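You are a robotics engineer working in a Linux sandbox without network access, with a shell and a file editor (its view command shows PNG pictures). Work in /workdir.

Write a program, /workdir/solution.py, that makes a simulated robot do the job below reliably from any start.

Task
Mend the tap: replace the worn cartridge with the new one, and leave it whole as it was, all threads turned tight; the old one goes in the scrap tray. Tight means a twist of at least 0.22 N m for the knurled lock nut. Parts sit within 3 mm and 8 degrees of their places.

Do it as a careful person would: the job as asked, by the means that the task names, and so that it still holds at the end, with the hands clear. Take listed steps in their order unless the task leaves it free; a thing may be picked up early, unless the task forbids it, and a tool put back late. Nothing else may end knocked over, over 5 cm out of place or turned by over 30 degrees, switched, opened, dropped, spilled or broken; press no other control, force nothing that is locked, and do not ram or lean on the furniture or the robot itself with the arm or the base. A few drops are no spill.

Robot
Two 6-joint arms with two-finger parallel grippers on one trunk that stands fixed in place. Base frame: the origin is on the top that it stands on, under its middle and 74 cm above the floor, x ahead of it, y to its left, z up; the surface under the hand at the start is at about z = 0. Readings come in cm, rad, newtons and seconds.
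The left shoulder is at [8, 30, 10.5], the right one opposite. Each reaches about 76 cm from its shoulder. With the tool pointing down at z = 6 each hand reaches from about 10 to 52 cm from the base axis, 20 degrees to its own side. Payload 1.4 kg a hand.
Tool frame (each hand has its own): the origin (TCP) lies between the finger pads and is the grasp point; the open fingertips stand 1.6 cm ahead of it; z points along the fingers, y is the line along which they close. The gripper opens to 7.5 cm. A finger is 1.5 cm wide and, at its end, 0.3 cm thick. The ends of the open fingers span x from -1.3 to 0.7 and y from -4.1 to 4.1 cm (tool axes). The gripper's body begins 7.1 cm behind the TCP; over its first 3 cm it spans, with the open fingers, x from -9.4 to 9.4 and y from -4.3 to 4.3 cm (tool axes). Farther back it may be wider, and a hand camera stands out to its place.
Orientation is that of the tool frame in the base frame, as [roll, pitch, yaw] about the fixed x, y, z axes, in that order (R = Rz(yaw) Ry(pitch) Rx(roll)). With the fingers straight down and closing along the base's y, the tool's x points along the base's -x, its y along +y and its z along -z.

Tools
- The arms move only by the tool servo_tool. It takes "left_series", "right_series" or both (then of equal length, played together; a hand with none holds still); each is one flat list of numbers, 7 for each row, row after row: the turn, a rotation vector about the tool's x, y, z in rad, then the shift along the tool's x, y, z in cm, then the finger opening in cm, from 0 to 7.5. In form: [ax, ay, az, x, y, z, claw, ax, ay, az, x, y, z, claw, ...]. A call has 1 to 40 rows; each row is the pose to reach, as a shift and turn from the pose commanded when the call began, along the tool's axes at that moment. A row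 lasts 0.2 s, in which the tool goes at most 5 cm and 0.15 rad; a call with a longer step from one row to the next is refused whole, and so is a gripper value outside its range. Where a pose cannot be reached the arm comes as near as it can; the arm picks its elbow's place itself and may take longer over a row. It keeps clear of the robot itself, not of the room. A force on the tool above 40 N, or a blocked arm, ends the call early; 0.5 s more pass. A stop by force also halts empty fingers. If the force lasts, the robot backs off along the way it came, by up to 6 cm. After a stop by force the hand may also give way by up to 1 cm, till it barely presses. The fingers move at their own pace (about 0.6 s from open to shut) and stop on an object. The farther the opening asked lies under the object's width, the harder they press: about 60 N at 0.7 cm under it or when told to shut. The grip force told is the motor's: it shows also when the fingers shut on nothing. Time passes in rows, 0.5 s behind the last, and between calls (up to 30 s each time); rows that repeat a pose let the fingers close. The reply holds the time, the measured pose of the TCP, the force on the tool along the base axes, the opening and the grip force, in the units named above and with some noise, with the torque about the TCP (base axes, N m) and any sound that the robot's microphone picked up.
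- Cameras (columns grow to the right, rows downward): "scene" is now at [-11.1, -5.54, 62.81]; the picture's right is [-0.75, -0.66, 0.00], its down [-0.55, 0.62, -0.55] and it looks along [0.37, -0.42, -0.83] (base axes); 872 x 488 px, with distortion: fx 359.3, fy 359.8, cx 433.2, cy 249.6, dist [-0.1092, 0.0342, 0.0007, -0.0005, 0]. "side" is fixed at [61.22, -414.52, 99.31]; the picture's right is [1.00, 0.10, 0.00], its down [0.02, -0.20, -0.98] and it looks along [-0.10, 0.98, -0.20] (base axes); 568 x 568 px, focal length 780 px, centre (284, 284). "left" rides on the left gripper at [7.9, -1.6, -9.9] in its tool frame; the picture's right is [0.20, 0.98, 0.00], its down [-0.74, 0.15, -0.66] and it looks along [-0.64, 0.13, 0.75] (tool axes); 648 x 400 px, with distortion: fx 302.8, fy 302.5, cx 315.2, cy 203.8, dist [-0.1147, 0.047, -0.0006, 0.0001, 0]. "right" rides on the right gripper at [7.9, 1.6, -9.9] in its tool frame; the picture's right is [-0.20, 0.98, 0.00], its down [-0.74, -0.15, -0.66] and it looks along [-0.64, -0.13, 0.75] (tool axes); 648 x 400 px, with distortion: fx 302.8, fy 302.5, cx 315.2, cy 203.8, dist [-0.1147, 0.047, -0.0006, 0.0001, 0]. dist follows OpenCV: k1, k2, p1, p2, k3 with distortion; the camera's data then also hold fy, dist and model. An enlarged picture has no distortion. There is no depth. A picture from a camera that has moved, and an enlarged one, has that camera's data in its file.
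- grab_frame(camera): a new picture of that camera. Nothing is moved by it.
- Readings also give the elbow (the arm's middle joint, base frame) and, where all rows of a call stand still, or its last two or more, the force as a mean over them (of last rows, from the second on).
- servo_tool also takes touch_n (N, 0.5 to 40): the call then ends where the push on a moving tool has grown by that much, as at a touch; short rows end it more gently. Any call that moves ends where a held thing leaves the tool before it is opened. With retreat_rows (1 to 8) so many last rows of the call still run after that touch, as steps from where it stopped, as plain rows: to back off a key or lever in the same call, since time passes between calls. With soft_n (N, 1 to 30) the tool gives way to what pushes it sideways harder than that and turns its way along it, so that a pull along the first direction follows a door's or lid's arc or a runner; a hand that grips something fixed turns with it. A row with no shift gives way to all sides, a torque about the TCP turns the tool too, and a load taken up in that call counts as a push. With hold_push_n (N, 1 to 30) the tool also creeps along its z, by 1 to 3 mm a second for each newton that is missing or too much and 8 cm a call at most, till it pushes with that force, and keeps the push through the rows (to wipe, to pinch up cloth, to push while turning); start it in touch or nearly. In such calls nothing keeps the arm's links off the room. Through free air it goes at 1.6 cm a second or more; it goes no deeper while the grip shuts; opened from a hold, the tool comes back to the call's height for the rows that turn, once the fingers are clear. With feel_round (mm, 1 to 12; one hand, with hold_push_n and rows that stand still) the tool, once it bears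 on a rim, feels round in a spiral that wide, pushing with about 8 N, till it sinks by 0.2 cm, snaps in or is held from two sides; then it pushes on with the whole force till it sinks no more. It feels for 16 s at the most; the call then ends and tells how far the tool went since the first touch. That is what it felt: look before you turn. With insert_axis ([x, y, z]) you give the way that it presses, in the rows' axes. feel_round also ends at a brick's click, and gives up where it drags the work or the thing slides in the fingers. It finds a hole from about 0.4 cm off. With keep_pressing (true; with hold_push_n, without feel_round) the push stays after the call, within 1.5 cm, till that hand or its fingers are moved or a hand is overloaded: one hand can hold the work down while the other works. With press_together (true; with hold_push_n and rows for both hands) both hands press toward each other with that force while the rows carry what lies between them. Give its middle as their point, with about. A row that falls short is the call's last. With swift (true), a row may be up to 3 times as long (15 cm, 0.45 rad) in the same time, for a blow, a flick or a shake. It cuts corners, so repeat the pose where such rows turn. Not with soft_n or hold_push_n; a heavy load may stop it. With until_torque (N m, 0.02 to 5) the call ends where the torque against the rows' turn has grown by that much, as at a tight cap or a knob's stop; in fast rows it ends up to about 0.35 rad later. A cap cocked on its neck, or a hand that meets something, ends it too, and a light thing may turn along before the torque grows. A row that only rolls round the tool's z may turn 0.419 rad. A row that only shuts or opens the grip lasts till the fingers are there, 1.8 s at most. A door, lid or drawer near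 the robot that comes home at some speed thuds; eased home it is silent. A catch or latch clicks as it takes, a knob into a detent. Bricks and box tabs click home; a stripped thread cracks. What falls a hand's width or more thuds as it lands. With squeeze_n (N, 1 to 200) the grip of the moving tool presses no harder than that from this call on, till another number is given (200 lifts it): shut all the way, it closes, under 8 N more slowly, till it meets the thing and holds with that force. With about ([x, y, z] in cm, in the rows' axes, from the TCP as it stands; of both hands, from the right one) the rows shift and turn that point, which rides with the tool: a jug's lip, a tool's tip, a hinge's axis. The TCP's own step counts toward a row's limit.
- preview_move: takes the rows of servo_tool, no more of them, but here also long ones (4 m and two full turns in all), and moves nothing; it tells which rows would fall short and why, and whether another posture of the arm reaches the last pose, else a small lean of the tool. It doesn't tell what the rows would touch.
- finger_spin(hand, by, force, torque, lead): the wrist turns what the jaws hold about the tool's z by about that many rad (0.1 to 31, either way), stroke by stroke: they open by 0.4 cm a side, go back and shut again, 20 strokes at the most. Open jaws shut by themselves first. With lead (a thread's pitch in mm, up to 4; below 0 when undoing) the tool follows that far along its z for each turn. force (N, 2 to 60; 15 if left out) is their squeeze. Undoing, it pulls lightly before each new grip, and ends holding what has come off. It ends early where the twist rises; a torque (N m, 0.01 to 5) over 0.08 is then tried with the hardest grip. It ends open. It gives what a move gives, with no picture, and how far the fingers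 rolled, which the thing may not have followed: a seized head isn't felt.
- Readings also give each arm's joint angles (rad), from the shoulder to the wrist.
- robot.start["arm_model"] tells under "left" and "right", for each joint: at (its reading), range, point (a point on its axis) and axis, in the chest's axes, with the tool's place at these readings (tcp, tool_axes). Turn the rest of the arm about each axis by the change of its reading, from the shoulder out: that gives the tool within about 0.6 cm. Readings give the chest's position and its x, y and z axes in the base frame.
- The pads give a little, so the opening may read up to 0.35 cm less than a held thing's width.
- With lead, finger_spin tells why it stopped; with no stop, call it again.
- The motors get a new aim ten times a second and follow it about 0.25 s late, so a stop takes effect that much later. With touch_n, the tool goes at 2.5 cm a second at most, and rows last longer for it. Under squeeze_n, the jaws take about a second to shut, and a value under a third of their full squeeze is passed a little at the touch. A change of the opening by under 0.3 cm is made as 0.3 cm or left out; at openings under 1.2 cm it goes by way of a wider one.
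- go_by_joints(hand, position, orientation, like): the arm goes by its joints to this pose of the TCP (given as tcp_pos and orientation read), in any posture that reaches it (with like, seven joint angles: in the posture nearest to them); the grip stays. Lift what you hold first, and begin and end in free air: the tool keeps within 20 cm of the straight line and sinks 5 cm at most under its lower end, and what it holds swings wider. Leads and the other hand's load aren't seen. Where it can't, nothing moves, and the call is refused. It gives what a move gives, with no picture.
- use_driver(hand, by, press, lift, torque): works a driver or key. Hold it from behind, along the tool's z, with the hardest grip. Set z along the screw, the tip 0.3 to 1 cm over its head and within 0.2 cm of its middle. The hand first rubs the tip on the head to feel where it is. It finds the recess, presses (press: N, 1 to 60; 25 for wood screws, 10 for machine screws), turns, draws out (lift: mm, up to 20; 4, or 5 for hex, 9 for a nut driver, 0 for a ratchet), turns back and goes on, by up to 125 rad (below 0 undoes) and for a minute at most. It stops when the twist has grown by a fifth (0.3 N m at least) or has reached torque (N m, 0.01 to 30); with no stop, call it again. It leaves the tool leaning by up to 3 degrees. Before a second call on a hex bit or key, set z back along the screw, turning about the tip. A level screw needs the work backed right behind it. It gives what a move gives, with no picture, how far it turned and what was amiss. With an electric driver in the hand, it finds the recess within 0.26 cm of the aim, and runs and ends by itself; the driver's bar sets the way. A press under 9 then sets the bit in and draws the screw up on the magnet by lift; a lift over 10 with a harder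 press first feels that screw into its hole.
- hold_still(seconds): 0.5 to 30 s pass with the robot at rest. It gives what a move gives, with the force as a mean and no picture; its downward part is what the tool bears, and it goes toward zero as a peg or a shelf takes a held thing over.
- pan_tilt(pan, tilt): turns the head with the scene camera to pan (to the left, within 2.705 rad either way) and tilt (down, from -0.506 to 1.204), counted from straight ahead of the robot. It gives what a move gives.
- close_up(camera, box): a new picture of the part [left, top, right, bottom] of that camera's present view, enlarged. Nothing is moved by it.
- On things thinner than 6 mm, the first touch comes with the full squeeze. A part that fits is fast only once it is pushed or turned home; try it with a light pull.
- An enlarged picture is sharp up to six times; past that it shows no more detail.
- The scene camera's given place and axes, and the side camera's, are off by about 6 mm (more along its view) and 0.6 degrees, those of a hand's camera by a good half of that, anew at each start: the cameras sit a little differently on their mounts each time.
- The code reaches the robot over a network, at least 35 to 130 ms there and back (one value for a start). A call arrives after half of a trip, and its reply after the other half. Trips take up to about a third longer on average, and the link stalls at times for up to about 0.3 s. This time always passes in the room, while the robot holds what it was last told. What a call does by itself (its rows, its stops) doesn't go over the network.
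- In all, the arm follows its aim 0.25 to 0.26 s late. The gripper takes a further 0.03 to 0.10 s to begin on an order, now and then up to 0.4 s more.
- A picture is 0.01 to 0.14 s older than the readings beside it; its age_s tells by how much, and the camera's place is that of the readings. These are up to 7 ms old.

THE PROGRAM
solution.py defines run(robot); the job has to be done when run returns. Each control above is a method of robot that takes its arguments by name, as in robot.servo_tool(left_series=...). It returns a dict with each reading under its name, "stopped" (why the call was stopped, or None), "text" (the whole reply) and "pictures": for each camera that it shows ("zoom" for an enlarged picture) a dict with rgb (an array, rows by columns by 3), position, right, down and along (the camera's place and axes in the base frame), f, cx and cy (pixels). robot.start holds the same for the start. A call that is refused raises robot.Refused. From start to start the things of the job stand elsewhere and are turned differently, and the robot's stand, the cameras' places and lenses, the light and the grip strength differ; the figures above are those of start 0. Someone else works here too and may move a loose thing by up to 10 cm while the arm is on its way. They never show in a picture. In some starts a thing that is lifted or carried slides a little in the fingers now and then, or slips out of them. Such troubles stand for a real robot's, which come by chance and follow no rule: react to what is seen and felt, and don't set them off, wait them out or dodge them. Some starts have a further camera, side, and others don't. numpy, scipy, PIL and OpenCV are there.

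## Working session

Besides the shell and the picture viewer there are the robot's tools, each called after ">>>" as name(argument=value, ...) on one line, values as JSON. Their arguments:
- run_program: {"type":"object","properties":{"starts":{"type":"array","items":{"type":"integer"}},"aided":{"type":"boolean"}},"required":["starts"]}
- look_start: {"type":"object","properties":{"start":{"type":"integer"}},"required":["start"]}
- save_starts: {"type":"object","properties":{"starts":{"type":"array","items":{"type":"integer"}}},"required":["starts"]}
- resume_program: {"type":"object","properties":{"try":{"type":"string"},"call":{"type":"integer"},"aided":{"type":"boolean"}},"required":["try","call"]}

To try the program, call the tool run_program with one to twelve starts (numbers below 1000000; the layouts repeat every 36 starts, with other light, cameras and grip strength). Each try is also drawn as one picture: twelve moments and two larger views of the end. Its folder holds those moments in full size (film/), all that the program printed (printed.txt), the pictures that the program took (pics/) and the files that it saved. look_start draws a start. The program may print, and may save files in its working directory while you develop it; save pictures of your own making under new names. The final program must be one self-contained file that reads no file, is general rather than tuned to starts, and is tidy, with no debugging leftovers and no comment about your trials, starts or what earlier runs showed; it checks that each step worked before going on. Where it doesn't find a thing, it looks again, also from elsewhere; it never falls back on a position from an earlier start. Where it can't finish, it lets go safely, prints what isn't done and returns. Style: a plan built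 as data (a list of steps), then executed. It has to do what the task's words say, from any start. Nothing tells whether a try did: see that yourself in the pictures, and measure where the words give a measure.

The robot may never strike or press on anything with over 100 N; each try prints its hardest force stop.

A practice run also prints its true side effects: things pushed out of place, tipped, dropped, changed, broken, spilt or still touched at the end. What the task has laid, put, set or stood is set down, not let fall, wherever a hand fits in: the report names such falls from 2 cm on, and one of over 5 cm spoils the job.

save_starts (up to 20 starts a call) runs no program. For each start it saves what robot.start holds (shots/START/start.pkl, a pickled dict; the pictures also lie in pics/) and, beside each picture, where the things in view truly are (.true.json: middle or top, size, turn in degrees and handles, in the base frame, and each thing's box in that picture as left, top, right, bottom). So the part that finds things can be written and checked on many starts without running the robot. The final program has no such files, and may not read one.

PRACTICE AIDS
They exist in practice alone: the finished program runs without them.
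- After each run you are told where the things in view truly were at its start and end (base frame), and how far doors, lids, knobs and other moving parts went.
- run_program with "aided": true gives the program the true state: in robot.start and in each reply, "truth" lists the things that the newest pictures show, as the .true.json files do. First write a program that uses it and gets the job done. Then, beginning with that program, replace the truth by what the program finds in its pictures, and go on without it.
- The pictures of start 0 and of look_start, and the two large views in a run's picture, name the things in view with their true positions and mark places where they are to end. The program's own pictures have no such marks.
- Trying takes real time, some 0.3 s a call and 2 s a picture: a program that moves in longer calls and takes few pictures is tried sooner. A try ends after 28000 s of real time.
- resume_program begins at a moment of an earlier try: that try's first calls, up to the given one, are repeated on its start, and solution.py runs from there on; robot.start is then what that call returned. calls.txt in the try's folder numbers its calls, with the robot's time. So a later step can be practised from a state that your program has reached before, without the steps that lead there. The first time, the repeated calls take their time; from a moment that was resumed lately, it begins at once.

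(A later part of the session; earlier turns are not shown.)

```bash
cd /workdir; cat src/d_scene.py src/e_hand.py
```

```text
# ---------------------------------------------------------------- the bench, seen from above

CELL = 0.5
BENCH_GRID = np.stack(np.meshgrid(np.arange(-10, 66, CELL), np.arange(-70, 70, CELL), indexing="ij"), -1)


def cell_of(points):
    index = np.round((np.asarray(points)[..., :2] - BENCH_GRID[0, 0]) / CELL).astype(int)
    return tuple(np.moveaxis(np.clip(index, 0, np.array(BENCH_GRID.shape[:2]) - 1), -1, 0))


def white_balance(shot):
    """The channel gains that bring the bench top in front of the robot to BENCH_COLOUR."""
    pixels = shot.project([(x, y, 0) for x in range(4, 41) for y in range(-50, 51)])
    colours = sample(shot.image, pixels[shot.within(pixels)]) + 1
    bluish = (colours[:, 1] > 50) & (colours[:, 2] > 1.05 * colours[:, 0]) & (colours[:, 2] < 2.4 * colours[:, 0])
    return BENCH_COLOUR / np.median(colours[bluish], axis=0) if bluish.sum() > 30 else 1.0


def coloured(image, name):
    """Which pixels of a white-balanced image have the named colour."""
    r, g, b = np.moveaxis(image + 1, -1, 0)
    if name == "bench":
        return (np.abs(np.log(b / r) - 0.42) < 0.2) & (np.abs(np.log(g / r) - 0.26) < 0.12) & (g > 42) & (g < 190)
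    if name == "red":
        return (r - g) / (r + g + 30) > 0.33
    if name == "blue":
        return ((b - r) / (b + r + 30) > 0.4) & (b > 1.4 * g)
    yellowness = (r - b) / (r + b + 30)
    return (g > 0.55 * r) & (g < 0.95 * r) & (yellowness > (0.3 if name == "brass" else 0.15))


def from_above(shot, mask, z):
    """The mask as it lies on the bench's grid at height z; 0 where the picture doesn't reach."""
    pixels = shot.project(np.dstack([BENCH_GRID, np.full(BENCH_GRID.shape[:2], z)]))
    return sample(mask.astype(np.float32), pixels) * shot.within(pixels)


def find_slab(shots, colour, half, z):
    """The place and turn at which a coloured rectangle fits the pictures best, with its score."""
    inner = np.max([from_above(s, coloured(s.image, colour), z) for s in shots], axis=0)
    bench = np.max([from_above(s, coloured(s.image, "bench"), z) for s in shots], axis=0)
    steps = np.arange(-28, 29) * CELL
    around = np.stack(np.meshgrid(steps, steps, indexing="ij"), -1)
    best = 0.0, None
    for yaw in np.radians(np.arange(-90, 90, 5)):
        beyond = np.max(np.abs(around @ rot(yaw * UP)[:2, :2]) - half, axis=-1)
        body, rim = np.clip(0.5 - beyond / CELL, 0, 1), np.clip(1.5 - np.abs(beyond - 1.0) / CELL, 0, 1)
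        body, rim = (np.float32(k / k.sum()) for k in (body, rim))
        fill = cv2.filter2D(inner, -1, body)
        score = np.sqrt(np.abs(fill)) * (fill + cv2.filter2D(bench - inner, -1, rim) - 2 * cv2.filter2D(bench, -1, body))
        peak = np.unravel_index(score.argmax(), score.shape)
        if score[peak] > best[0]:
            best = score[peak], upright(yaw, (*BENCH_GRID[peak], 0))
    return best[1], best[0]


def find_tap(shot):
    """The tap's frame: origin on the bench under its axis, y toward the red dot. None if not seen."""
    guess, score = find_slab([shot], "wood", BOARD[:2], 0.5)
    if score < 0.2:
        return None
    spreads = [1e-4, 1e-4, 0.1, 2, 2, 1e-3]
    fit = sight_board(shot, guess, spreads, 1.0)
    around = np.array([(x, y, 0) for x in (-0.25, 0, 0.25) for y in (-0.25, 0, 0.25)])
    red, blue = (sample(shot.image[..., 0] - shot.image[..., 2], shot.project(fit.pose @ (dot + around))).mean()
                 for dot in BODY_DOTS)
    if fit.support < 0.2 or abs(red - blue) < 25:
        return None
    return upright(fit.pose.yaw + np.pi * (red < blue), (*fit.pose.p[:2], 0))


def find_tray(shots):
    pose, score = find_slab(shots, "red", TRAY[:2] + 0.6, TRAY[2] / 2)
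    return pose if score > 0.5 else None


def blue_things(shot):
    """Places on the bench of blue things as large as a cartridge's body, the likeliest first."""
    count, labels, stats, centres = cv2.connectedComponentsWithStats(coloured(shot.image, "blue").astype(np.uint8))
    bench, found = coloured(shot.image, "bench"), []
    for i in range(1, count):
        place = shot.at_height(centres[i], 1.7)[0]
        area = stats[i, 4] / shot.scale_at(place) ** 2
        if 2.5 < area < 22 and 0 < place[0] < 60 and abs(place[1]) < 65:
            ring = shot.project([place * [1, 1, 0] + 4 * rot(a * UP)[0] for a in np.arange(24) * np.pi / 12])
            on_bench = sample(bench.astype(np.float32), ring).mean()
            if on_bench > 0.2:
                found.append((on_bench * min(area, 9), place * [1, 1, 0]))
    return [place for _, place in sorted(found, key=lambda f: -f[0])]


def share_of(shot, part, pose, colour):
    """How much of the part's silhouette has the colour."""
    mask = np.zeros(shot.image.shape[:2], np.uint8)
    cv2.fillConvexPoly(mask, cv2.convexHull(shot.project(pose @ part.solid.edges[:, :3]).astype(np.int32)), 1)
    return coloured(shot.image[mask > 0], colour).mean() if mask.any() else 0.0


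def right_colour(shot, part, pose):
    if part.colour:
        return share_of(shot, part, pose, part.colour) > 0.25
    return max(share_of(shot, part, pose, colour) for colour in ("red", "blue")) < 0.25


def lever_guesses(shot, around):
    """Poses of the lever, standing on the bench, that would explain a red and a blue dot."""
    height = LEVER.dots[0][2]
    red, blue = (find_dots(shot, around + height * UP, colour) for colour in (0, 2))
    if not (len(red) and len(blue)):
        return []
    return [upright(np.arctan2(b[0] - r[0], r[1] - b[1]), (r + b) / 2 - height * UP)
            for r in shot.at_height(red, height) for b in shot.at_height(blue, height)
            if abs(np.linalg.norm(r - b) - 1.6) < 0.35]


def standing_guesses(shot, part, around, reach, screens):
    """Poses near a point of the bench at which the part may be standing, the likeliest first."""
    if part.dots:
        return sorted(lever_guesses(shot, around), key=lambda pose: np.linalg.norm(pose.p - around))[:3]
    field = edge_field(shot, 1.3)
    shifts = np.array([(x, y, 0) for x in np.arange(-1.5, 1.5, 0.15) for y in np.arange(-1.5, 1.5, 0.15)])
    tiles = np.arange(-round(reach / 3), round(reach / 3) + 1) * 3
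    found = []
    for tile in (upright(0, around + (x, y, 0)) for x in tiles for y in tiles):
        if shot.within(shot.project(tile.p + part.height / 2 * UP), 5):
            outline = [rows[::3] for rows in seen_outline(shot, CARTRIDGE_BODY if part.keyed else part.solid, tile, screens)]
            scores = edge_scores(shot, field, tile, outline, shifts) * min(1.0, len(outline[0]) / 25)
            pose = tile.shifted(shifts[scores.argmax()])
            if scores.max() > 0.12 and right_colour(shot, part, pose):
                found.append((scores.max(), pose))
    return [pose for _, pose in sorted(found, key=lambda f: -f[0])[:3]]


# ---------------------------------------------------------------- keeping clear

Block = collections.namedtuple("Block", "place half top")


def blocks_of(part, pose):
    blocks = [Block(upright(pose.yaw, pose.p), (part.radius, part.radius), pose.p[2] + part.height)]
    if part is LEVER:
        blocks.append(Block(upright(pose.yaw, pose @ (-5, 0, 0)), (4.3, 1.0), pose.p[2] + part.height))
    return blocks


def gaps(points, blocks):
    """For each block and point: the level distance from the block and the height over its top."""
    beside = [np.linalg.norm(np.maximum(np.abs((b.place.inv() @ points)[..., :2]) - b.half, 0), axis=-1) for b in blocks]
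    return np.array(beside), np.array([points[..., 2] - b.top for b in blocks])


def clearance(points, blocks):
    """The least distance of a set of points (the last but one axis) from the blocks."""
    beside, above = gaps(points, blocks)
    return np.hypot(beside, np.maximum(above, 0)).min(axis=(0, -1))


def hand_points(opening):
    """Points on the underside of the gripper, in the tool's frame."""
    finger = [(0.6, 0.3, 1.6), (-0.5, 0.3, 1.6), (-1.7, 0.5, 0.3), (0.6, 0.7, -0.7), (-4.1, 1.3, -2.5), (0.6, 1.6, -3),
              (-2, 1.6, -3), (0.6, 2.5, -5.4), (-3, 2.5, -5.4), (-6, 2.2, -5.4), (0.6, 0, -3), (-3, 0, -3)]
    fingers = [(x, side * (y + opening / 2), z) for x, y, z in finger for side in (-1, 1)]
    return np.array(fingers + [(x, y, -7.1) for x in np.linspace(-9.4, 9.4, 7) for y in np.linspace(-5.5, 5.5, 5)])


def part_points(part):
    """Points on the underside of a part, in its own frame."""
    rim = [part.radius * rot(a * UP)[0] for a in np.arange(8) * np.pi / 4]
    return np.array(rim + [(x, y, 2) for x in (-4, -6.5, -9.2) for y in (-1, 1) if part is LEVER])


# ---------------------------------------------------------------- the arm

JOINTS = [0, 1, 3, 4, 5, 6]


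class Chain:
    """The arm's kinematics in terms of the motors' readings."""

    def __init__(self, model, chest):
        self.zero = np.array(model["at"])[JOINTS]
        self.low, self.high = (np.array(model["range"])[JOINTS] + [0.025, -0.025]).T
        self.points = np.array(model["point"])[JOINTS] + chest
        self.axes = unit(np.array(model["axis"])[JOINTS])
        self.tool = Pose(Rotation.from_matrix(np.transpose(model["tool_axes"])).as_matrix(), model["tcp"] + chest)

    def forward(self, q):
        """The tool's pose and the Jacobian of its twist."""
        link, points, axes = Pose(), [], []
        for point, axis, angle in zip(self.points, self.axes, q - self.zero):
            points.append(link @ point)
            axes.append(link.R @ axis)
            turn = rot(axis * angle)
            link = link @ Pose(turn, point - turn @ point)
        tool = link @ self.tool
        return tool, np.c_[axes, np.cross(axes, tool.p - points)].T

    def inverse(self, pose, q, offsets):
        """Readings that bring the tool to pose; at a joint's limit the tool leans instead."""
        weights = np.array([2, 2, 2, 1, 1, 1.0])
        for _ in range(25):
            tool, jacobian = self.forward(q + offsets)
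            jacobian, miss = weights[:, None] * jacobian, weights * tool.twist_to(pose)
            step = np.linalg.lstsq(jacobian, miss, rcond=None)[0]
            free = ~(((q >= self.high) & (step > 0)) | ((q <= self.low) & (step < 0)))
            step = np.linalg.lstsq(jacobian * free, miss, rcond=None)[0]
            size = np.abs(step).max()
            q = np.clip(q + step * min(1.0, 0.4 / max(size, 1e-9)), self.low, self.high)
            if size < 1e-3:
                break
        return q


class Hand:
    """One arm with its camera. Poses are true ones: the errors of the readings are calibrated away."""

    def __init__(self, robot, side):
        self.robot, self.side = robot, side
        self.chain = Chain(robot.start["arm_model"][side], np.array(robot.start["chest position"]))
        self.heard = ""
        self.take_readings(robot.start)
        self.aim = self.chain.forward(self.q)[0]
        self.opening = 7.5
        self.offsets, self.foot, self.fix = np.zeros(6), np.zeros(3), Pose()
        self.mount = self.aim.inv() @ Shot(robot.start["pictures"][side]).pose
        self.mount_seen = self.gain = None
        self.views = []

    def take_readings(self, reply):
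        """Keeps a reply's readings; the coarse joint angles are refined by the tool's pose."""
        q = np.array(reply[self.side + "_joint angles"])[JOINTS]
        read = Pose(Rotation.from_euler("xyz", reply[self.side + "_orientation"]).as_matrix(),
                    reply[self.side + "_tcp_pos"])
        tool, jacobian = self.chain.forward(q)
        self.q = q + np.linalg.lstsq(jacobian, tool.twist_to(read), rcond=None)[0]
        self.twist = reply[self.side + "_ft_torque"][2]
        self.width = reply[self.side + "_gripper_width"]
        self.heard += str(reply.get("heard", ""))

    def modelled(self, q):
        return self.chain.forward(q + self.offsets)[0].shifted(self.foot)

    @property
    def tool(self):
        return self.fix @ self.modelled(self.q)

    def polar(self, point):
        """Bearing and distance of a point from the arm's foot."""
        x, y = point[:2] - self.chain.points[0, :2] - self.foot[:2]
        return np.arctan2(y, x), np.hypot(x, y)

    def joints_for(self, pose, near=None):
        if near is None:
            bearing = self.polar(pose.p)[0]
            near = np.array([bearing, 0.2, 1.9, 1.2, 1.57, np.clip(wrap(bearing - pose.yaw), -2, 2)])
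        return self.chain.inverse((self.fix.inv() @ pose).shifted(-self.foot), near, self.offsets)

    def reaches(self, pose, lean=0.01):
        miss = (self.fix @ self.modelled(self.joints_for(pose))).twist_to(pose)
        return np.linalg.norm(miss[:3]) < lean and np.linalg.norm(miss[3:]) < 0.3

    # Seeing

    def look(self):
        picture = self.robot.grab_frame(camera=self.side)["pictures"][self.side]
        if self.gain is None:
            self.gain = white_balance(Shot(picture))
        return Shot(picture, self.gain).placed(self.tool @ self.mount)

    def zoom(self, shot, points):
        """A close-up, from where shot was taken, of the part of it that shows these points."""
        return close_up(self.robot, self.side, shot, points).placed(self.tool @ self.mount)

    def fingers(self):
        return self.tool, fingers_solid(self.width)

    def find_mount(self):
        """Measures where the camera sits against the open fingers."""
        shot = self.zoom(self.look(), self.tool @ [(x, y, z) for x, z in ((1, 2.2), (-1, -1.5)) for y in (-5, 5)])
        fit = sight_fingers(shot.placed(self.mount), self.width)
        if fit.support < 0.5:
            return False
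        self.mount_seen = self.mount, fit
        self.mount = fit.pose.inv() @ self.mount
        return True

    def sight_tap(self, tap, reach=1.0):
        """Looks at the tap's board and corrects the hand's pose by it. Returns the picture, or None."""
        shot = self.look()
        fit = sight_board(shot, tap, [0.03 * reach] * 3 + [0.7 * reach] * 3, reach)
        if fit.support < 0.3:
            return None
        camera = tap @ fit.pose.inv() @ shot.pose
        carry = np.eye(6)
        carry[3:, :3] = np.cross(np.eye(3), camera.p - tap.p).T
        spread = carry @ np.linalg.inv(fit.information) @ carry.T + np.diag([0.002] * 3 + [0.04] * 3) ** 2
        if all(np.abs(q - self.q).max() > 0.08 for q, _, _ in self.views) and len(self.views) < 12:
            self.views.append((self.q, camera, np.linalg.inv(np.linalg.cholesky(spread))))
            self.calibrate()
        self.fix = camera @ self.mount.inv() @ self.modelled(self.q).inv()
        return shot.placed(camera)

    def calibrate(self):
        """Fits the joints' offsets, the arm's foot and the camera's mount to the views of the tap."""
        given, fingers = self.mount_seen
        trust = np.linalg.cholesky(fingers.information).T

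        def misses(x):
            self.offsets, self.foot = x[:6], x[6:9]
            self.mount = fingers.pose.nudged(x[9:]).inv() @ given
            rows = [weight @ (self.modelled(q) @ self.mount).twist_to(camera) for q, camera, weight in self.views]
            return np.concatenate(rows + [x[:6] / [0.03, 0.015, 0.015, 0.06, 0.06, 0.06], x[6:9] / [1, 1, 0.4],
                                          trust @ x[9:]])

        misses(least_squares(misses, np.r_[self.offsets, self.foot, np.zeros(6)], loss="soft_l1", f_scale=2,
                             x_scale="jac", max_nfev=15).x)

    # Moving

    def follow(self, poses, opening=None, step=2.5, turn=0.12, hold=1, **options):
        """Goes through the poses, by at most step cm and turn rad a row. Returns the last reply."""
        self.opening = self.opening if opening is None else opening
        q, aims = self.joints_for(poses[0], self.q), [self.aim]
        for pose in poses:
            q = self.joints_for(pose, q)
            aims.append(self.chain.forward(q)[0])
        legs = [a.twist_to(b) for a, b in zip(aims, aims[1:])]
        costs = [max(np.linalg.norm(leg[:3]) / turn, np.linalg.norm(leg[3:]) / step, 1e-6) for leg in legs]
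        marks = np.r_[0, np.cumsum(costs)]
        shares = np.ones(int(np.ceil(marks[-1])) + (marks[-1] > 1.5))
        shares[[0, -1]] = 0.5
        stations = np.interp(np.cumsum(shares) / shares.sum() * marks[-1], marks, np.arange(len(marks)))
        stations = np.minimum(stations, len(legs) - 1e-9)
        rows = [aims[int(s)].nudged(legs[int(s)] * (s % 1)) for s in stations] + [aims[-1]] * hold
        return self.play(rows, [self.opening] * len(rows), **options)

    def play(self, aims, openings, **options):
        """Sends poses, given as readings, as rows; a stop or a shortfall ends them early."""
        while True:
            count = next((i for i, aim in enumerate(aims[:40]) if (self.aim.inv() @ aim).R.trace() < -0.9),
                         min(len(aims), 40))
            rows = [self.aim.inv() @ aim for aim in aims[:count]]
            series = [np.r_[rotvec(row.R), row.p, opening] for row, opening in zip(rows, openings)]
            reply = self.robot.servo_tool(**{self.side + "_series": np.ravel(series).tolist()}, **options)
            self.take_readings(reply)
            if reply["stopped"] or any("out of reach" in key for key in reply):
                self.rebase()
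                return reply
            self.aim, aims, openings = aims[count - 1], aims[count:], openings[count:]
            if not aims:
                return reply

    def rebase(self):
        """Counts the next move from where the tool is."""
        self.aim = self.chain.forward(self.q)[0]

    def take_up_lag(self):
        """Lets the next move make up for most of what the tool trails its aim by."""
        lag = self.aim.twist_to(self.chain.forward(self.q)[0])
        self.aim = self.aim.nudged(0.7 * lag * np.repeat([np.linalg.norm(lag[:3]) > 0.018, 1], 3))

    def go(self, pose, **options):
        return self.follow([pose], **options)

    def set_opening(self, opening, **options):
        self.opening = opening
        return self.play([self.aim] * 2, [opening] * 2, **options)
```

```bash
cd /workdir; sed -n 1,330p src/f_job.py
```

```text
# ---------------------------------------------------------------- the job

SQUEEZE = 45
TIGHT = 0.6                 # N m as read; the wrist's own friction makes up about 0.15 of it
CARRY_HEIGHT = 8.6
REACH = 43
STANDING = [0.02, 0.02, 0.3, 2, 2, 1]
IN_FINGERS = [0.015, 0.1, 0.3, 0.5, 0.05, 0.5]
ON_TAP = [0.06, 0.06, 0.2, 0.2, 0.15, 0.4]


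class Trouble(Exception):
    """A step didn't work; it may be tried again."""


class Job:
    """What is known of the bench, and the steps of the repair."""

    def __init__(self, robot):
        self.robot = robot
        self.hands = [Hand(robot, side) for side in ("left", "right")]
        self.homes = {hand: hand.tool for hand in self.hands}
        self.hand = self.fitter = self.tap = self.tray = self.scene_gain = None
        self.fitted = {part: part.seat for part in (WORN, NUT, RING, DOME, LEVER)}
        self.loose = {}
        self.held = self.in_hand = None
        self.bare = np.zeros(BENCH_GRID.shape[:2], bool)
        self.low = self.bare.copy()
        self.clutter = np.zeros((0, 3))

    # Knowing the bench

    def scene(self):
        picture = self.robot.grab_frame(camera="scene")["pictures"]["scene"]
        if self.scene_gain is None:
            self.scene_gain = white_balance(Shot(picture))
        return Shot(picture, self.scene_gain)

    def scene_views(self):
        """Pictures of the scene camera, with the head turned this way and that and the arm elsewhere."""
        for again in (False, True):
            if again and self.hand:
                self.withdraw()
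            for pan in (0.0, -0.6, 0.6):
                self.robot.pan_tilt(pan=pan, tilt=1.05)
                yield self.scene()

    def survey(self):
        """Finds the tap, calibrates the nearer hand on it, and maps the bench."""
        for first in self.scene_views():
            self.tap = find_tap(first)
            if self.tap:
                break
        else:
            raise Trouble("the tap isn't to be seen")
        self.spot_cartridge(first)
        self.fitter = min(self.hands, key=lambda hand: hand.polar(self.tap.p)[1])
        self.use(self.fitter)
        shots = [first, self.scene()]
        self.tray = find_tray(shots)
        if NEW not in self.loose:
            self.spot_cartridge(shots[1])
        for shot in shots:
            self.bare |= from_above(shot, coloured(shot.image, "bench"), 0) > 0.5
        ground = np.dstack([BENCH_GRID, np.zeros(self.bare.shape)])
        for height in np.arange(0, 14, 1.5):
            beside, above = gaps(ground + (first.pose.p - ground) * height / first.pose.p[2], self.blocks())
            self.low |= ((beside < 2) & (above < 1.5)).any(axis=0)

    def spot_cartridge(self, shot):
        """Looks for the new cartridge in the scene camera's present view."""
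        for place in blue_things(shot)[:4]:
            zoom = close_up(self.robot, "scene", shot, surroundings(NEW, upright(0, place), 3))
            fit = fit_part(zoom, NEW, upright(0, place), np.eye(3), STANDING, [], reach=1.6)
            if fit.support > 0.45 and right_colour(zoom, NEW, fit.pose):
                self.loose[NEW] = upright(fit.pose.yaw, zoom.at_height(zoom.project(fit.pose.p), 0)[0])
                return True
        return False

    def blocks(self, but=None):
        """The known things on the bench, as upright blocks."""
        tap = self.tap
        blocks = [Block(tap, (4.6, 12.4), 1.0), Block(tap, (2.0, 9.2), 3.8), Block(tap, (2.8, 2.8), BODY_TOP),
                  Block(tap @ upright(0, (-4, 0, 0)), (3.0, 1.3), 4.5)]
        if self.tray:
            blocks.append(Block(self.tray, (6.8, 6.5), TRAY[2]))
        placed = {part: self.on_axis(height) for part, height in self.fitted.items()} | self.loose
        return blocks + [block for part, pose in placed.items() if part is not but for block in blocks_of(part, pose)]

    def robot_blocks(self):
        """The head's pole, the arms' feet and the idle hand."""
        posts = [(0, 0)] + [hand.chain.points[0, :2] for hand in self.hands]
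        return ([Block(upright(0, (*post, 0)), (5, 5), 40) for post in posts]
                + [Block(upright(hand.tool.yaw, hand.tool.p), (10, 7), 40) for hand in self.hands if hand is not self.hand])

    def on_axis(self, height):
        return self.tap.shifted(height * UP)

    def see_clutter(self, shot, around, part, pose):
        """Notes the points round a place that aren't bare bench in the hand's picture, the part aside."""
        near = np.linalg.norm(BENCH_GRID - around[:2], axis=-1) < 6.0
        ground = np.c_[BENCH_GRID[near], np.full(near.sum(), around[2])]
        pixels = shot.project(ground)
        taken = shot.within(pixels, 2) & ~coloured(sample(shot.image, pixels), "bench")
        for place, solid in (self.hand.fingers(), (pose, part.solid)):
            for side in ((1, 0, 0), (-1, 0, 0), (0, 1, 0), (0, -1, 0), (0, 0, 0)):
                points = place.inv() @ (ground[taken] + 0.8 * np.array(side))
                taken[taken] = ~solid.hides(points, place.inv() @ shot.pose.p, reach=28)
        self.clutter = ground[taken]

    # Moving about

    def use(self, hand):
        """Makes this the working hand; the first time, it is calibrated on the tap."""
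        if self.hand not in (None, hand):
            self.withdraw()
        self.hand = hand
        bearing, distance = hand.polar(self.tap.p)
        middle = self.tap.p - max(distance - 29, 0) * rot(bearing * UP)[:, 0]
        for turn, beyond in ((0, 4.5), (0.6, 2), (-0.6, 0), (0, -2.5), (0.3, 4.5), (-0.3, 2)):
            if len(hand.views) >= 3:
                return
            yaw = self.view_yaw() + turn
            self.travel(pointing_down(yaw, middle + rot(yaw * UP) @ (beyond, 0, 16.5)), margin=1.2, opening=7.5)
            if hand.mount_seen or hand.find_mount():
                hand.sight_tap(self.tap, 1.5 if hand.views else 4.5)
        if len(hand.views) < 2:
            raise Trouble("the hand's camera doesn't find the tap")

    def hand_for(self, point, preferred):
        """The preferred hand if it reaches the point, else the nearer one."""
        return min(self.hands, key=lambda hand: (hand is not preferred or hand.polar(point)[1] > REACH, hand.polar(point)[1]))

    def view_yaw(self):
        """The tool's yaw at which its camera sees the tap's board broadside."""
        bearing = self.hand.polar(self.tap.p)[0]
        return bearing + 0.9 * wrap(self.tap.yaw - bearing, np.pi)

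    def load_points(self):
        points = hand_points(self.hand.width)
        return np.vstack([points, self.in_hand @ part_points(self.held)]) if self.held else points

    def travel(self, goal, margin=0.9, opening=None):
        """Goes to goal in an arc round the arm's foot, above everything on the way."""
        hand, start = self.hand, self.hand.tool
        ends = []
        for pose in (start, goal):
            bearing, distance = hand.polar(pose.p)
            lean = rotvec(pose.R @ pointing_down(pose.yaw, pose.p).R.T)
            ends.append(np.r_[bearing, distance, wrap(pose.yaw - bearing), lean])
        foot = start.p[:2] - ends[0][1] * rot(ends[0][0] * UP)[:2, 0]
        way = np.linalg.norm(goal.p[:2] - start.p[:2]) + 9 * abs(ends[1][2] - ends[0][2])
        points, path, heights = self.load_points(), [], []
        for bearing, distance, swivel, *lean in np.linspace(*ends, int(way / 1.2) + 2):
            pose = pointing_down(bearing + swivel, (*(foot + distance * rot(bearing * UP)[:2, 0]), 0))
            path.append(pose.nudged(np.r_[lean, 0, 0, 0]))
            beside, above = gaps(path[-1] @ points, self.blocks())
            floor = CARRY_HEIGHT - (path[-1] @ points)[:, 2].min() if way > 3 else min(start.p[2], goal.p[2])
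            heights.append(max(floor, margin - above[beside < 1.6].min(initial=99)))
        heights = np.maximum(heights, np.linspace(start.p[2], goal.p[2], len(path)))
        heights = maximum_filter1d(heights, 3)
        heights = np.minimum(np.maximum.accumulate(heights), np.maximum.accumulate(heights[::-1])[::-1])
        poses = [pose.shifted(z * UP) for pose, z in zip(path, heights)] + [goal]
        if self.check(hand.follow(poses, opening, turn=0.14)):
            raise Trouble("the hand met something on its way")

    def move(self, goal, **options):
        """A straight move. Returns whether a touch or a torque ended it early."""
        return self.check(self.hand.go(goal, **options))

    def check(self, reply):
        if self.held and not self.grips(self.held):
            lost, self.held = self.held, None
            self.loose[lost] = upright((self.hand.tool @ self.in_hand).yaw, self.hand.tool.p * [1, 1, 0])
            raise Trouble(f"the {lost.name} slipped out of the fingers")
        return bool(reply["stopped"])

    def sink(self, goal, heights, touch=11):
        """Lowers the tool by stages to these heights over goal. Returns whether it met nothing.

        The joints' friction sets the tool off to one side as it sinks; each stage steers against that."""
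        for height in heights:
            self.hand.take_up_lag()
            if self.move(goal.shifted(height * UP), step=0.4, touch_n=touch, hold=0):
                return False
        return True

    def rise_to(self, height):
        tool = self.hand.tool
        self.move(tool.shifted(max(height - tool.p[2], 0) * UP), step=0.8)

    def sight(self):
        shot = self.hand.sight_tap(self.tap) or self.hand.sight_tap(self.tap, 3)
        if shot is None:
            raise Trouble("the hand's camera has lost the tap")
        return shot

    def withdraw(self):
        self.travel(self.homes[self.hand], opening=None if self.held else 7.5)

    # Gripping

    @staticmethod
    def grasp_at(part, pose, yaw):
        return pointing_down(yaw, pose.p + part.grip * UP)

    def grips(self, part):
        return -0.55 < self.hand.width - part.width < 0.3

    def shut_on(self, part, squeeze=SQUEEZE):
        self.hand.set_opening(0.0, squeeze_n=squeeze)
        if not self.grips(part):
            self.hand.set_opening(part.opening)
            raise Trouble(f"the fingers missed the {part.name}")

    def hold(self, part, pose):
        self.held, self.in_hand = part, self.hand.tool.inv() @ pose
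        self.loose.pop(part, None)
        self.fitted.pop(part, None)

    def held_pose(self):
        return self.hand.tool @ self.in_hand

    def let_go(self):
        part, self.held = self.held, None
        self.hand.set_opening(part.opening)

    def close_fit(self, shot, part, guesses, axes, spreads, screens=()):
        """Fits the part in a close-up, from one guess after another till one of them is borne out."""
        zoom = self.hand.zoom(shot, np.vstack([surroundings(part, guess, 0.7) for guess in guesses]))
        fits = []
        for guess in guesses:
            fits.append(fit_part(zoom, part, guess, axes, spreads, [self.hand.fingers(), *screens], 0.7))
            if fits[-1].support > 0.7:
                break
        return max(fits, key=lambda fit: fit.support)

    def measure_held(self, shot=None):
        """Measures how the held part sits between the fingers. Returns whether it sits about straight."""
        shot = shot or self.hand.look()
        tool = self.hand.tool
        centred = Pose(self.in_hand.R, self.in_hand.p * [1, 0, 1])
        guesses = [tool @ Pose(rot((0, pitch, 0)), UP) @ Pose(p=-UP) @ centred for pitch in (0, 0.15, -0.15, 0.35, -0.35)]
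        fit = self.close_fit(shot, self.held, guesses, tool.R, IN_FINGERS)
        if fit.support < 0.4:
            return False
        self.in_hand = tool.inv() @ fit.pose
        return -self.in_hand.R[2, 2] > np.cos(0.13)

    def tool_for(self, pose, yaw):
        """The tool's pose that puts the held part at pose; of its like turns, the one nearest to yaw."""
        spare = wrap(yaw - (pose @ self.in_hand.inv()).yaw)
        spare = 0.0 if self.held is LEVER else spare - wrap(spare, np.pi) if self.held.keyed else spare
        return pose @ upright(spare) @ self.in_hand.inv()

    def fetch(self, part, hand=None):
        """Gets the part into a hand's fingers from wherever it is, by way of the other hand if need be."""
        if self.held is not part:
            if part in self.loose and np.linalg.norm(self.loose[part].p - self.tap.p) < 4:
                self.on_tap(part)
            if part in self.fitted:
                self.take_off(part)
            else:
                self.pick_up(part, hand or self.hand)
        if hand not in (None, self.hand):
            self.put_aside(part, hand)
            self.pick_up(part, hand)

    # Taking parts off the tap

    def over_tap(self, opening):
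        self.use(self.fitter)
        top = max([STEM_TOP] + [height + part.height for part, height in self.fitted.items()])
        self.travel(pointing_down(self.view_yaw(), self.tap.p + (top + 2.5) * UP), opening=opening)
        return self.sight()

    def on_tap(self, part):
        """Looks whether the part is on the tap, notes its height, and returns how it lies against its seat."""
        self.loose.pop(part, None)
        self.fitted.setdefault(part, part.seat)
        screens = [(self.tap, TAP_BODY)] if part.keyed else [(self.on_axis(NEW.seat), CARTRIDGE_BODY)] * (part is not LEVER)
        guesses = [self.on_axis(height) for height in np.arange(part.seat, part.entry + 0.5, 0.9)]
        fit = self.close_fit(self.over_tap(7.5), part, guesses, self.tap.R, ON_TAP, screens)
        if fit.support < 0.55:
            del self.fitted[part]
            self.loose[part] = self.tap
            return None
        self.fitted[part] = max(fit.pose.p[2], part.seat)
        return self.on_axis(part.seat).inv() @ fit.pose

    def take_off(self, part):
        """Grips the part on the tap and lifts it clear; the nut is unscrewed first."""
        if part not in self.fitted:
            return
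        self.over_tap(part.opening)
        grasp = self.grasp_at(part, self.on_axis(self.fitted[part]), self.view_yaw())
        if not self.sink(grasp, (self.hand.tool.p[2] - grasp.p[2] - 1, 1.0, 0.4, 0.0)):
            self.rise_to(STEM_TOP + 2.5)
            raise Trouble(f"the fingers met something on their way to the {part.name}")
        if part is NUT:
            grasp = self.unscrew()
        else:
            self.shut_on(part)
        lift = part.clear + 1.0 - self.fitted[part]
        self.hold(part, self.on_axis(self.fitted[part]))
        if self.move(grasp.shifted(0.9 * UP), step=0.15, hold=0) or self.move(grasp.shifted(lift * UP), step=0.5, touch_n=20):
            self.leave_on_tap()
            raise Trouble(f"the {part.name} doesn't come off")

    def stroke_ends(self):
        """The lowest and the highest yaw that the wrist can hold at the nut."""
        yaws = [yaw for yaw in self.hand.polar(self.tap.p)[0] + np.arange(-2.3, 2.3, 0.05)
                if self.hand.reaches(self.grasp_at(NUT, self.on_axis(NUT.seat), yaw))]
        return min(yaws) + 0.1, max(yaws) - 0.1

    def wrist_yaw(self):
        bearing = self.hand.polar(self.tap.p)[0]
        return bearing + wrap(self.hand.tool.yaw - bearing)

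    def roll(self, end, rise=0.0, **options):
        """Turns the tool about the nut's axis to the yaw end, rising by rise cm on the way."""
        start = self.wrist_yaw()
        poses = [self.grasp_at(NUT, self.on_axis(self.fitted[NUT] + rise * t), start + t * (end - start))
                 for t in np.linspace(0, 1, int(abs(end - start) / 0.25) + 2)]
        return self.check(self.hand.follow(poses, **{"turn": 0.14, "hold": 0, **options}))

    def regrip_nut(self, yaw, squeeze):
        self.hand.set_opening(NUT.opening)
```

```bash
cd /workdir; sed -n 330,650p src/f_job.py
```

```text
        self.hand.set_opening(NUT.opening)
        self.roll(yaw, turn=0.25, swift=True)
        self.shut_on(NUT, squeeze)

    def unscrew(self):
        """Turns the nut, stroke by stroke, till a light pull lifts it. Returns the grasp."""
        low, high = self.stroke_ends()
        free = NUT.seat + THREAD_LENGTH
        for _ in range(12):
            self.regrip_nut(low, SQUEEZE)
            rise = min((high - low) / (2 * np.pi) * THREAD_PITCH, max(free + 0.03 - self.fitted[NUT], 0))
            self.roll(high, rise)
            self.fitted[NUT] += rise
            grasp, before = self.grasp_at(NUT, self.on_axis(self.fitted[NUT]), high), self.hand.tool.p[2]
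            if self.fitted[NUT] > free - 0.05:
                self.move(grasp.shifted(0.7 * UP), step=0.15, touch_n=12)
                risen = self.hand.tool.p[2] - before
                if risen > 0.35:
                    self.fitted[NUT] += risen
                    return grasp.shifted(risen * UP)
        self.hand.set_opening(NUT.opening)
        raise Trouble("the lock nut doesn't come loose")

    # Putting parts down

    def free_spots(self, part, hands):
        """Poses of the tool for standing the held part on bare bench within the hands' reach, the best first."""
        ground = np.c_[BENCH_GRID[::3, ::3].reshape(-1, 2), np.zeros(BENCH_GRID[::3, ::3].size // 2)]
        room = distance_transform_edt(self.bare) * CELL
        headroom = distance_transform_edt(self.bare | self.low) * CELL
        ground = np.array([point for point in ground[room[cell_of(ground)] > part.radius + 1.5]
                           if all(17 < hand.polar(point)[1] < 40 for hand in hands)]).reshape(-1, 3)
        own, gripper = self.in_hand @ part_points(part), hand_points(part.opening)
        spots = []
        for point in ground:
            bearing, distance = self.hand.polar(point)
            swivels = np.array([0.0, -0.6, 0.6, -1.2, 1.2])
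            tools = [pointing_down(bearing + swivel, point + part.grip * UP) for swivel in swivels]
            parts, grippers = (np.array([tool @ points for tool in tools]) for points in (own, gripper))
            gap = np.min([clearance(parts, self.blocks()) - 1.5, room[cell_of(parts)].min(axis=1) - 0.5,
                          clearance(grippers, self.blocks() + self.robot_blocks()),
                          headroom[cell_of(grippers)].min(axis=1) + 1], axis=0)
            cost = (np.linalg.norm(point - self.tap.p) + 2 * abs(swivels) + 5 * np.maximum(3.5 - gap, 0)
                    + 1.5 * max(distance - 33, 0))
            spots += [(c, tool) for c, tool, g in zip(cost, tools, gap) if g > 1.2]
        return [tool for _, tool in sorted(spots, key=lambda spot: spot[0])]

    def stand(self, point, yaw):
        """Lowers the held part onto the surface at point till it bears, lets go and rises."""
        part = self.held
        goal = self.tool_for(upright(self.held_pose().yaw - self.hand.tool.yaw + yaw, point), yaw)
        if self.in_hand.R[2, 2] > -np.cos(0.3):
            goal = pointing_down(yaw, goal.p)
        if self.move(goal.shifted(1.7 * UP), step=0.5, touch_n=11, hold=0):
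            self.rise_to(CARRY_HEIGHT + part.grip)
            raise Trouble(f"something is in the way of the {part.name}")
        for _ in range(4):
            before = self.hand.tool.p[2]
            self.move(goal.shifted(-1.2 * UP), step=0.15, touch_n=6, hold=0)
            if self.hand.tool.p[2] > before - 0.2:
                break
        pose = self.held_pose()
        self.loose[part] = upright(pose.yaw, pose.p)
        self.let_go()
        self.rise_to(self.hover(part, yaw).p[2])

    def hover(self, part, yaw):
        return pointing_down(yaw, self.loose[part].p + max(part.height + 2.8, 7.5) * UP)

    def put_aside(self, part, taker=None):
        """Stands the part on a free spot of the bench, within the taker's reach too."""
        self.fetch(part)
        for _ in range(5):
            spot = next((tool for tool in self.free_spots(part, {self.hand, taker or self.fitter})
                         if self.hand.reaches(tool)), None)
            if spot is None:
                break
            point = spot.p * [1, 1, 0]
            self.travel(spot.shifted(CARRY_HEIGHT * UP))
            shot = self.hand.look()
            self.measure_held(shot)
            self.see_clutter(shot, point, part, self.held_pose())
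            near = self.clutter[np.linalg.norm(self.clutter - point, axis=1) < 5]
            if len(near) * CELL ** 2 < 3 and np.linalg.norm(self.hand.tool.p[:2] - point[:2]) < 1.5:
                self.stand(point, spot.yaw)
                return self.locate(part)
            self.bare[cell_of(np.vstack([near, point]))] = False
        raise Trouble(f"there is no room for the {part.name}")

    def discard(self, part):
        """Stands the part in the scrap tray."""
        for _ in range(4):
            self.tray = self.tray or next(filter(None, (find_tray([shot]) for shot in self.scene_views())), None)
            if self.tray is None:
                raise Trouble("the scrap tray isn't to be seen")
            self.fetch(part, self.hand_for(self.tray.p, self.hand))
            aim = self.tray.p
            yaw = self.best_yaw(part, upright(0, aim + TRAY_FLOOR * UP))
            self.travel(self.grasp_at(part, upright(0, aim + 5 * UP), yaw))
            shot = self.hand.look()
            self.tray = find_tray([shot])
            if self.tray and np.linalg.norm(self.tray.p - aim) < 1.8:
                self.measure_held(shot)
                self.stand(self.tray.p + TRAY_FLOOR * UP, yaw)
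                self.locate(part)
                if np.all(np.abs(self.tray.inv() @ self.loose[part].p)[:2] < TRAY[:2] - 1.5):
                    return
        raise Trouble(f"the {part.name} doesn't get into the scrap tray")

    # Picking parts up

    def best_yaw(self, part, pose):
        """The tool's yaw for a part at pose: clear of other things, and handy for fitting it."""
        hand, bearing = self.hand, self.hand.polar(pose.p)[0]
        headroom = distance_transform_edt(self.bare | self.low) * CELL
        blocks = self.blocks(but=part) + self.robot_blocks()
        options = []
        for yaw in bearing + np.arange(-1.9, 1.91, 0.1):
            tool = self.grasp_at(part, pose, yaw)
            points = tool @ hand_points(part.opening)
            tips = points[points[:, 2] < pose.p[2] + 3]
            room = np.linalg.norm((tips[:, None] - self.clutter)[..., :2], axis=-1)
            cost = 3 * max(1.5 - clearance(points, blocks), 0) + 3 * np.mean(headroom[cell_of(points)] < 1)
            cost += min(0.15 * np.sum(room < 0.8), 4) + 0.15 * abs(yaw - bearing) + 0.3 * abs(wrap(yaw - hand.tool.yaw))
            fitting = wrap(self.tap.yaw + yaw - pose.yaw - self.view_yaw(), np.pi if part.keyed else 2 * np.pi)
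            cost += abs(fitting) * (3 if part is LEVER else 1.5 if part is NEW else 0.5 * (part in (RING, DOME)))
            if hand.reaches(tool, lean=0.06):
                options.append((cost, yaw))
        if not options:
            raise Trouble(f"the place of the {part.name} is out of reach")
        return min(options)[1]

    def find_standing(self, part, reach):
        """Looks from where the hand is for the part at its last known place, then within reach of that."""
        shot, known = self.hand.look(), self.loose[part]

        def guesses():
            if shot.within(shot.project(known.p), 20):
                yield known
            if reach:
                yield from standing_guesses(shot, part, known.p * [1, 1, 0], reach, [self.hand.fingers()])

        for guess in guesses():
            fit = self.close_fit(shot, part, [guess], np.eye(3), STANDING)
            if fit.support > 0.5 and fit.pose.tilt < 0.12 and right_colour(shot, part, fit.pose):
                self.loose[part] = upright(fit.pose.yaw if part.keyed or part.dots else known.yaw, fit.pose.p)
                self.see_clutter(shot, fit.pose.p, part, fit.pose)
                return True
        return False

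    def locate(self, part):
        """Finds the loose part with the hand's camera, from other places too."""
        if self.find_standing(part, 13):
            return
        known, yaw = self.loose[part].p * [1, 1, 0], self.hand.tool.yaw
        for offset in ((-7, 0, 14), (-4, 9, 14), (-4, -9, 14), (6, 0, 14), (-14, 0, 14)):
            view = pointing_down(yaw, known + rot(yaw * UP) @ offset)
            if self.hand.reaches(view, lean=0.25) and clearance(view @ hand_points(7.5), self.robot_blocks()) > 0:
                self.travel(view, opening=7.5)
                if self.find_standing(part, 20):
                    return
        if not (part is NEW and any(self.spot_cartridge(shot) for shot in self.scene_views())):
            raise Trouble(f"the {part.name} isn't to be found")

    def pick_up(self, part, preferred):
        """Takes the part from the bench."""
        if part not in self.loose and not any(self.spot_cartridge(shot) for shot in self.scene_views()):
            raise Trouble(f"the {part.name} isn't to be seen")
        for _ in range(5):
            self.use(self.hand_for(self.loose[part].p, preferred))
            self.travel(self.hover(part, self.best_yaw(part, self.loose[part])), opening=part.opening)
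            self.locate(part)
            yaw = self.best_yaw(part, self.loose[part])
            if np.linalg.norm(self.hand.tool.twist_to(self.hover(part, yaw)) * [0, 0, 4, 1, 1, 0]) < 1.6:
                break
        else:
            raise Trouble(f"the {part.name} keeps moving")
        grasp = self.grasp_at(part, self.loose[part], yaw)
        self.move(self.hover(part, yaw), opening=part.opening, hold=0)
        if not (self.sink(grasp, (self.hand.tool.p[2] - grasp.p[2] - 1, 1.0)) and self.find_standing(part, 0)):
            self.rise_to(self.hover(part, yaw).p[2])
            raise Trouble(f"the {part.name} isn't between the fingers")
        grasp = self.grasp_at(part, self.loose[part], yaw)
        if not self.sink(grasp, (0.45, 0.05), touch=8) and self.hand.tool.p[2] > grasp.p[2] + 0.35:
            self.rise_to(self.hover(part, yaw).p[2])
            raise Trouble(f"the fingers met something beside the {part.name}")
        self.shut_on(part)
        self.hold(part, self.loose[part])
        self.rise_to(grasp.p[2] + 1.5)
        self.measure_held()

    # Fitting parts

    def line_up(self):
        """Measures tap and part afresh. Returns the tool's pose at the entry, or None if the part is askew."""
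        if self.measure_held(self.sight()):
            return self.tool_for(self.on_axis(self.held.entry), self.view_yaw())

    def lower_on(self, part, rest):
        """Brings the part over the tap and lowers it till it bears, with its foot at about the height rest."""
        above = part.clear - part.entry
        for _ in range(5):
            self.fetch(part, self.fitter)
            goal = self.tool_for(self.on_axis(part.entry), self.view_yaw())
            self.travel(goal.shifted((above + 2.0) * UP))
            self.sink(goal, (above + 1.3,))
            goal = self.line_up()
            if goal and above:
                goal = self.sink(goal, (above + 0.7, above + 0.2, 1.2)) and self.line_up()
            if goal and self.hover_at_entry(goal):
                self.move(goal.shifted((rest - part.entry - 0.4) * UP), step=0.15, touch_n=9, hold=0)
                if self.held_pose().p[2] < rest + 0.25:
                    return
            self.rise_to(part.clear + part.grip + 1.5)
            if goal is None:
                self.put_aside(part)
        raise Trouble(f"the {part.name} doesn't go on")

    def hover_at_entry(self, goal):
        """Sinks till the part is about to enter, anew if it comes out off the axis."""
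        for again in range(4):
            if again:
                self.move(goal.shifted(1.3 * UP), step=0.5, hold=0)
                self.move(goal.shifted(0.8 * UP), step=0.4, hold=0)
            if not self.sink(goal, (0.8, 0.5, 0.25)[bool(again):]):
                return False
            if np.linalg.norm((self.held_pose().p - self.tap.p)[:2]) < 0.08:
                break
        return True

    def leave_on_tap(self):
        self.fitted[self.held] = max(self.held_pose().p[2], self.held.seat)
        self.let_go()

    def confirm(self, part):
        """Rises and checks that the part sits in its place."""
        self.rise_to(max(self.fitted[part] + part.height, STEM_TOP) + 2.5)
        seen = self.on_tap(part)
        if (seen is None or np.linalg.norm(seen.p) > (0.12 if part is NUT else 0.22) or seen.tilt > 0.08
                or (part is LEVER and abs(seen.yaw) > 0.1)):
            raise Trouble(f"the {part.name} doesn't sit right")
        self.fitted[part] = part.seat

    def put_on(self, part):
        self.lower_on(part, part.seat)
        self.leave_on_tap()
        self.confirm(part)

    def snap_on(self, part):
        """Sets the part on the tap and presses it home, harder if it isn't heard to snap."""
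        self.hand.heard = ""
        self.lower_on(part, part.seat + 0.25)
        for push in (20, 26, 32):
            self.hand.rebase()
            self.move(self.hand.tool.shifted(-1.0 * UP), step=0.1, touch_n=push)
            if "snap" in self.hand.heard:
                break
        self.leave_on_tap()
        self.confirm(part)

    def screw_on(self, part):
        """Sets the nut on its thread, runs it down with a light grip and tightens it."""
        self.lower_on(part, part.seat + THREAD_LENGTH)
        self.leave_on_tap()
        self.fitted[part] = part.seat + THREAD_LENGTH
        low, high = self.stroke_ends()
        for _ in range(12):
            self.regrip_nut(high, 15)
            drop = min((high - low) / (2 * np.pi) * THREAD_PITCH, self.fitted[part] - part.seat)
            stopped = self.roll(low, -drop - 0.15, until_torque=0.25)
            self.fitted[part] -= drop * min((high - self.wrist_yaw()) / (high - low), 1)
            if stopped and self.tighten():
                return self.confirm(part)
        self.hand.set_opening(part.opening)
        raise Trouble("the lock nut doesn't get tight")

    def tighten(self):
        """Twists the nut by small steps till the wrist, standing still, reads the torque for tight."""
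        self.regrip_nut(self.hand.polar(self.tap.p)[0], 60)
        start, readings = self.hand.aim, [0.0]
        for step in range(1, 19):
            self.hand.play([start @ upright(0.03 * step)] * 4, [0.0] * 4)
            readings.append(self.hand.twist)
            if min(readings[-2:]) > TIGHT - 0.1 and readings[-1] > TIGHT:
                break
        self.hand.play([self.hand.aim @ upright(-0.06)] * 2, [0.0] * 2)
        self.hand.set_opening(NUT.opening)
        return readings[-1] > TIGHT

    def give_up(self):
        """Sets down what is held and takes the hand away, as far as that can be done."""
        for action, arguments in ((self.put_aside, [self.held]), (self.withdraw, [])):
            try:
                if self.hand and all(arguments):
                    action(*arguments)
            except (Trouble, self.robot.Refused):
                pass


PLAN = [
    ("find the tap", Job.survey),
    ("pull off the lever", Job.take_off, LEVER),
    ("put the lever aside", Job.put_aside, LEVER),
    ("pull off the dome", Job.take_off, DOME),
    ("put the dome aside", Job.put_aside, DOME),
    ("lift off the red ring", Job.take_off, RING),
    ("put the red ring aside", Job.put_aside, RING),
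    ("unscrew the lock nut", Job.take_off, NUT),
    ("put the lock nut aside", Job.put_aside, NUT),
    ("draw out the worn cartridge", Job.take_off, WORN),
    ("put the worn cartridge in the scrap tray", Job.discard, WORN),
    ("put in the new cartridge", Job.put_on, NEW),
    ("screw the lock nut tight", Job.screw_on, NUT),
    ("put on the red ring", Job.put_on, RING),
    ("press on the dome", Job.snap_on, DOME),
    ("press on the lever", Job.snap_on, LEVER),
    ("take the hand away", Job.withdraw),
]
```

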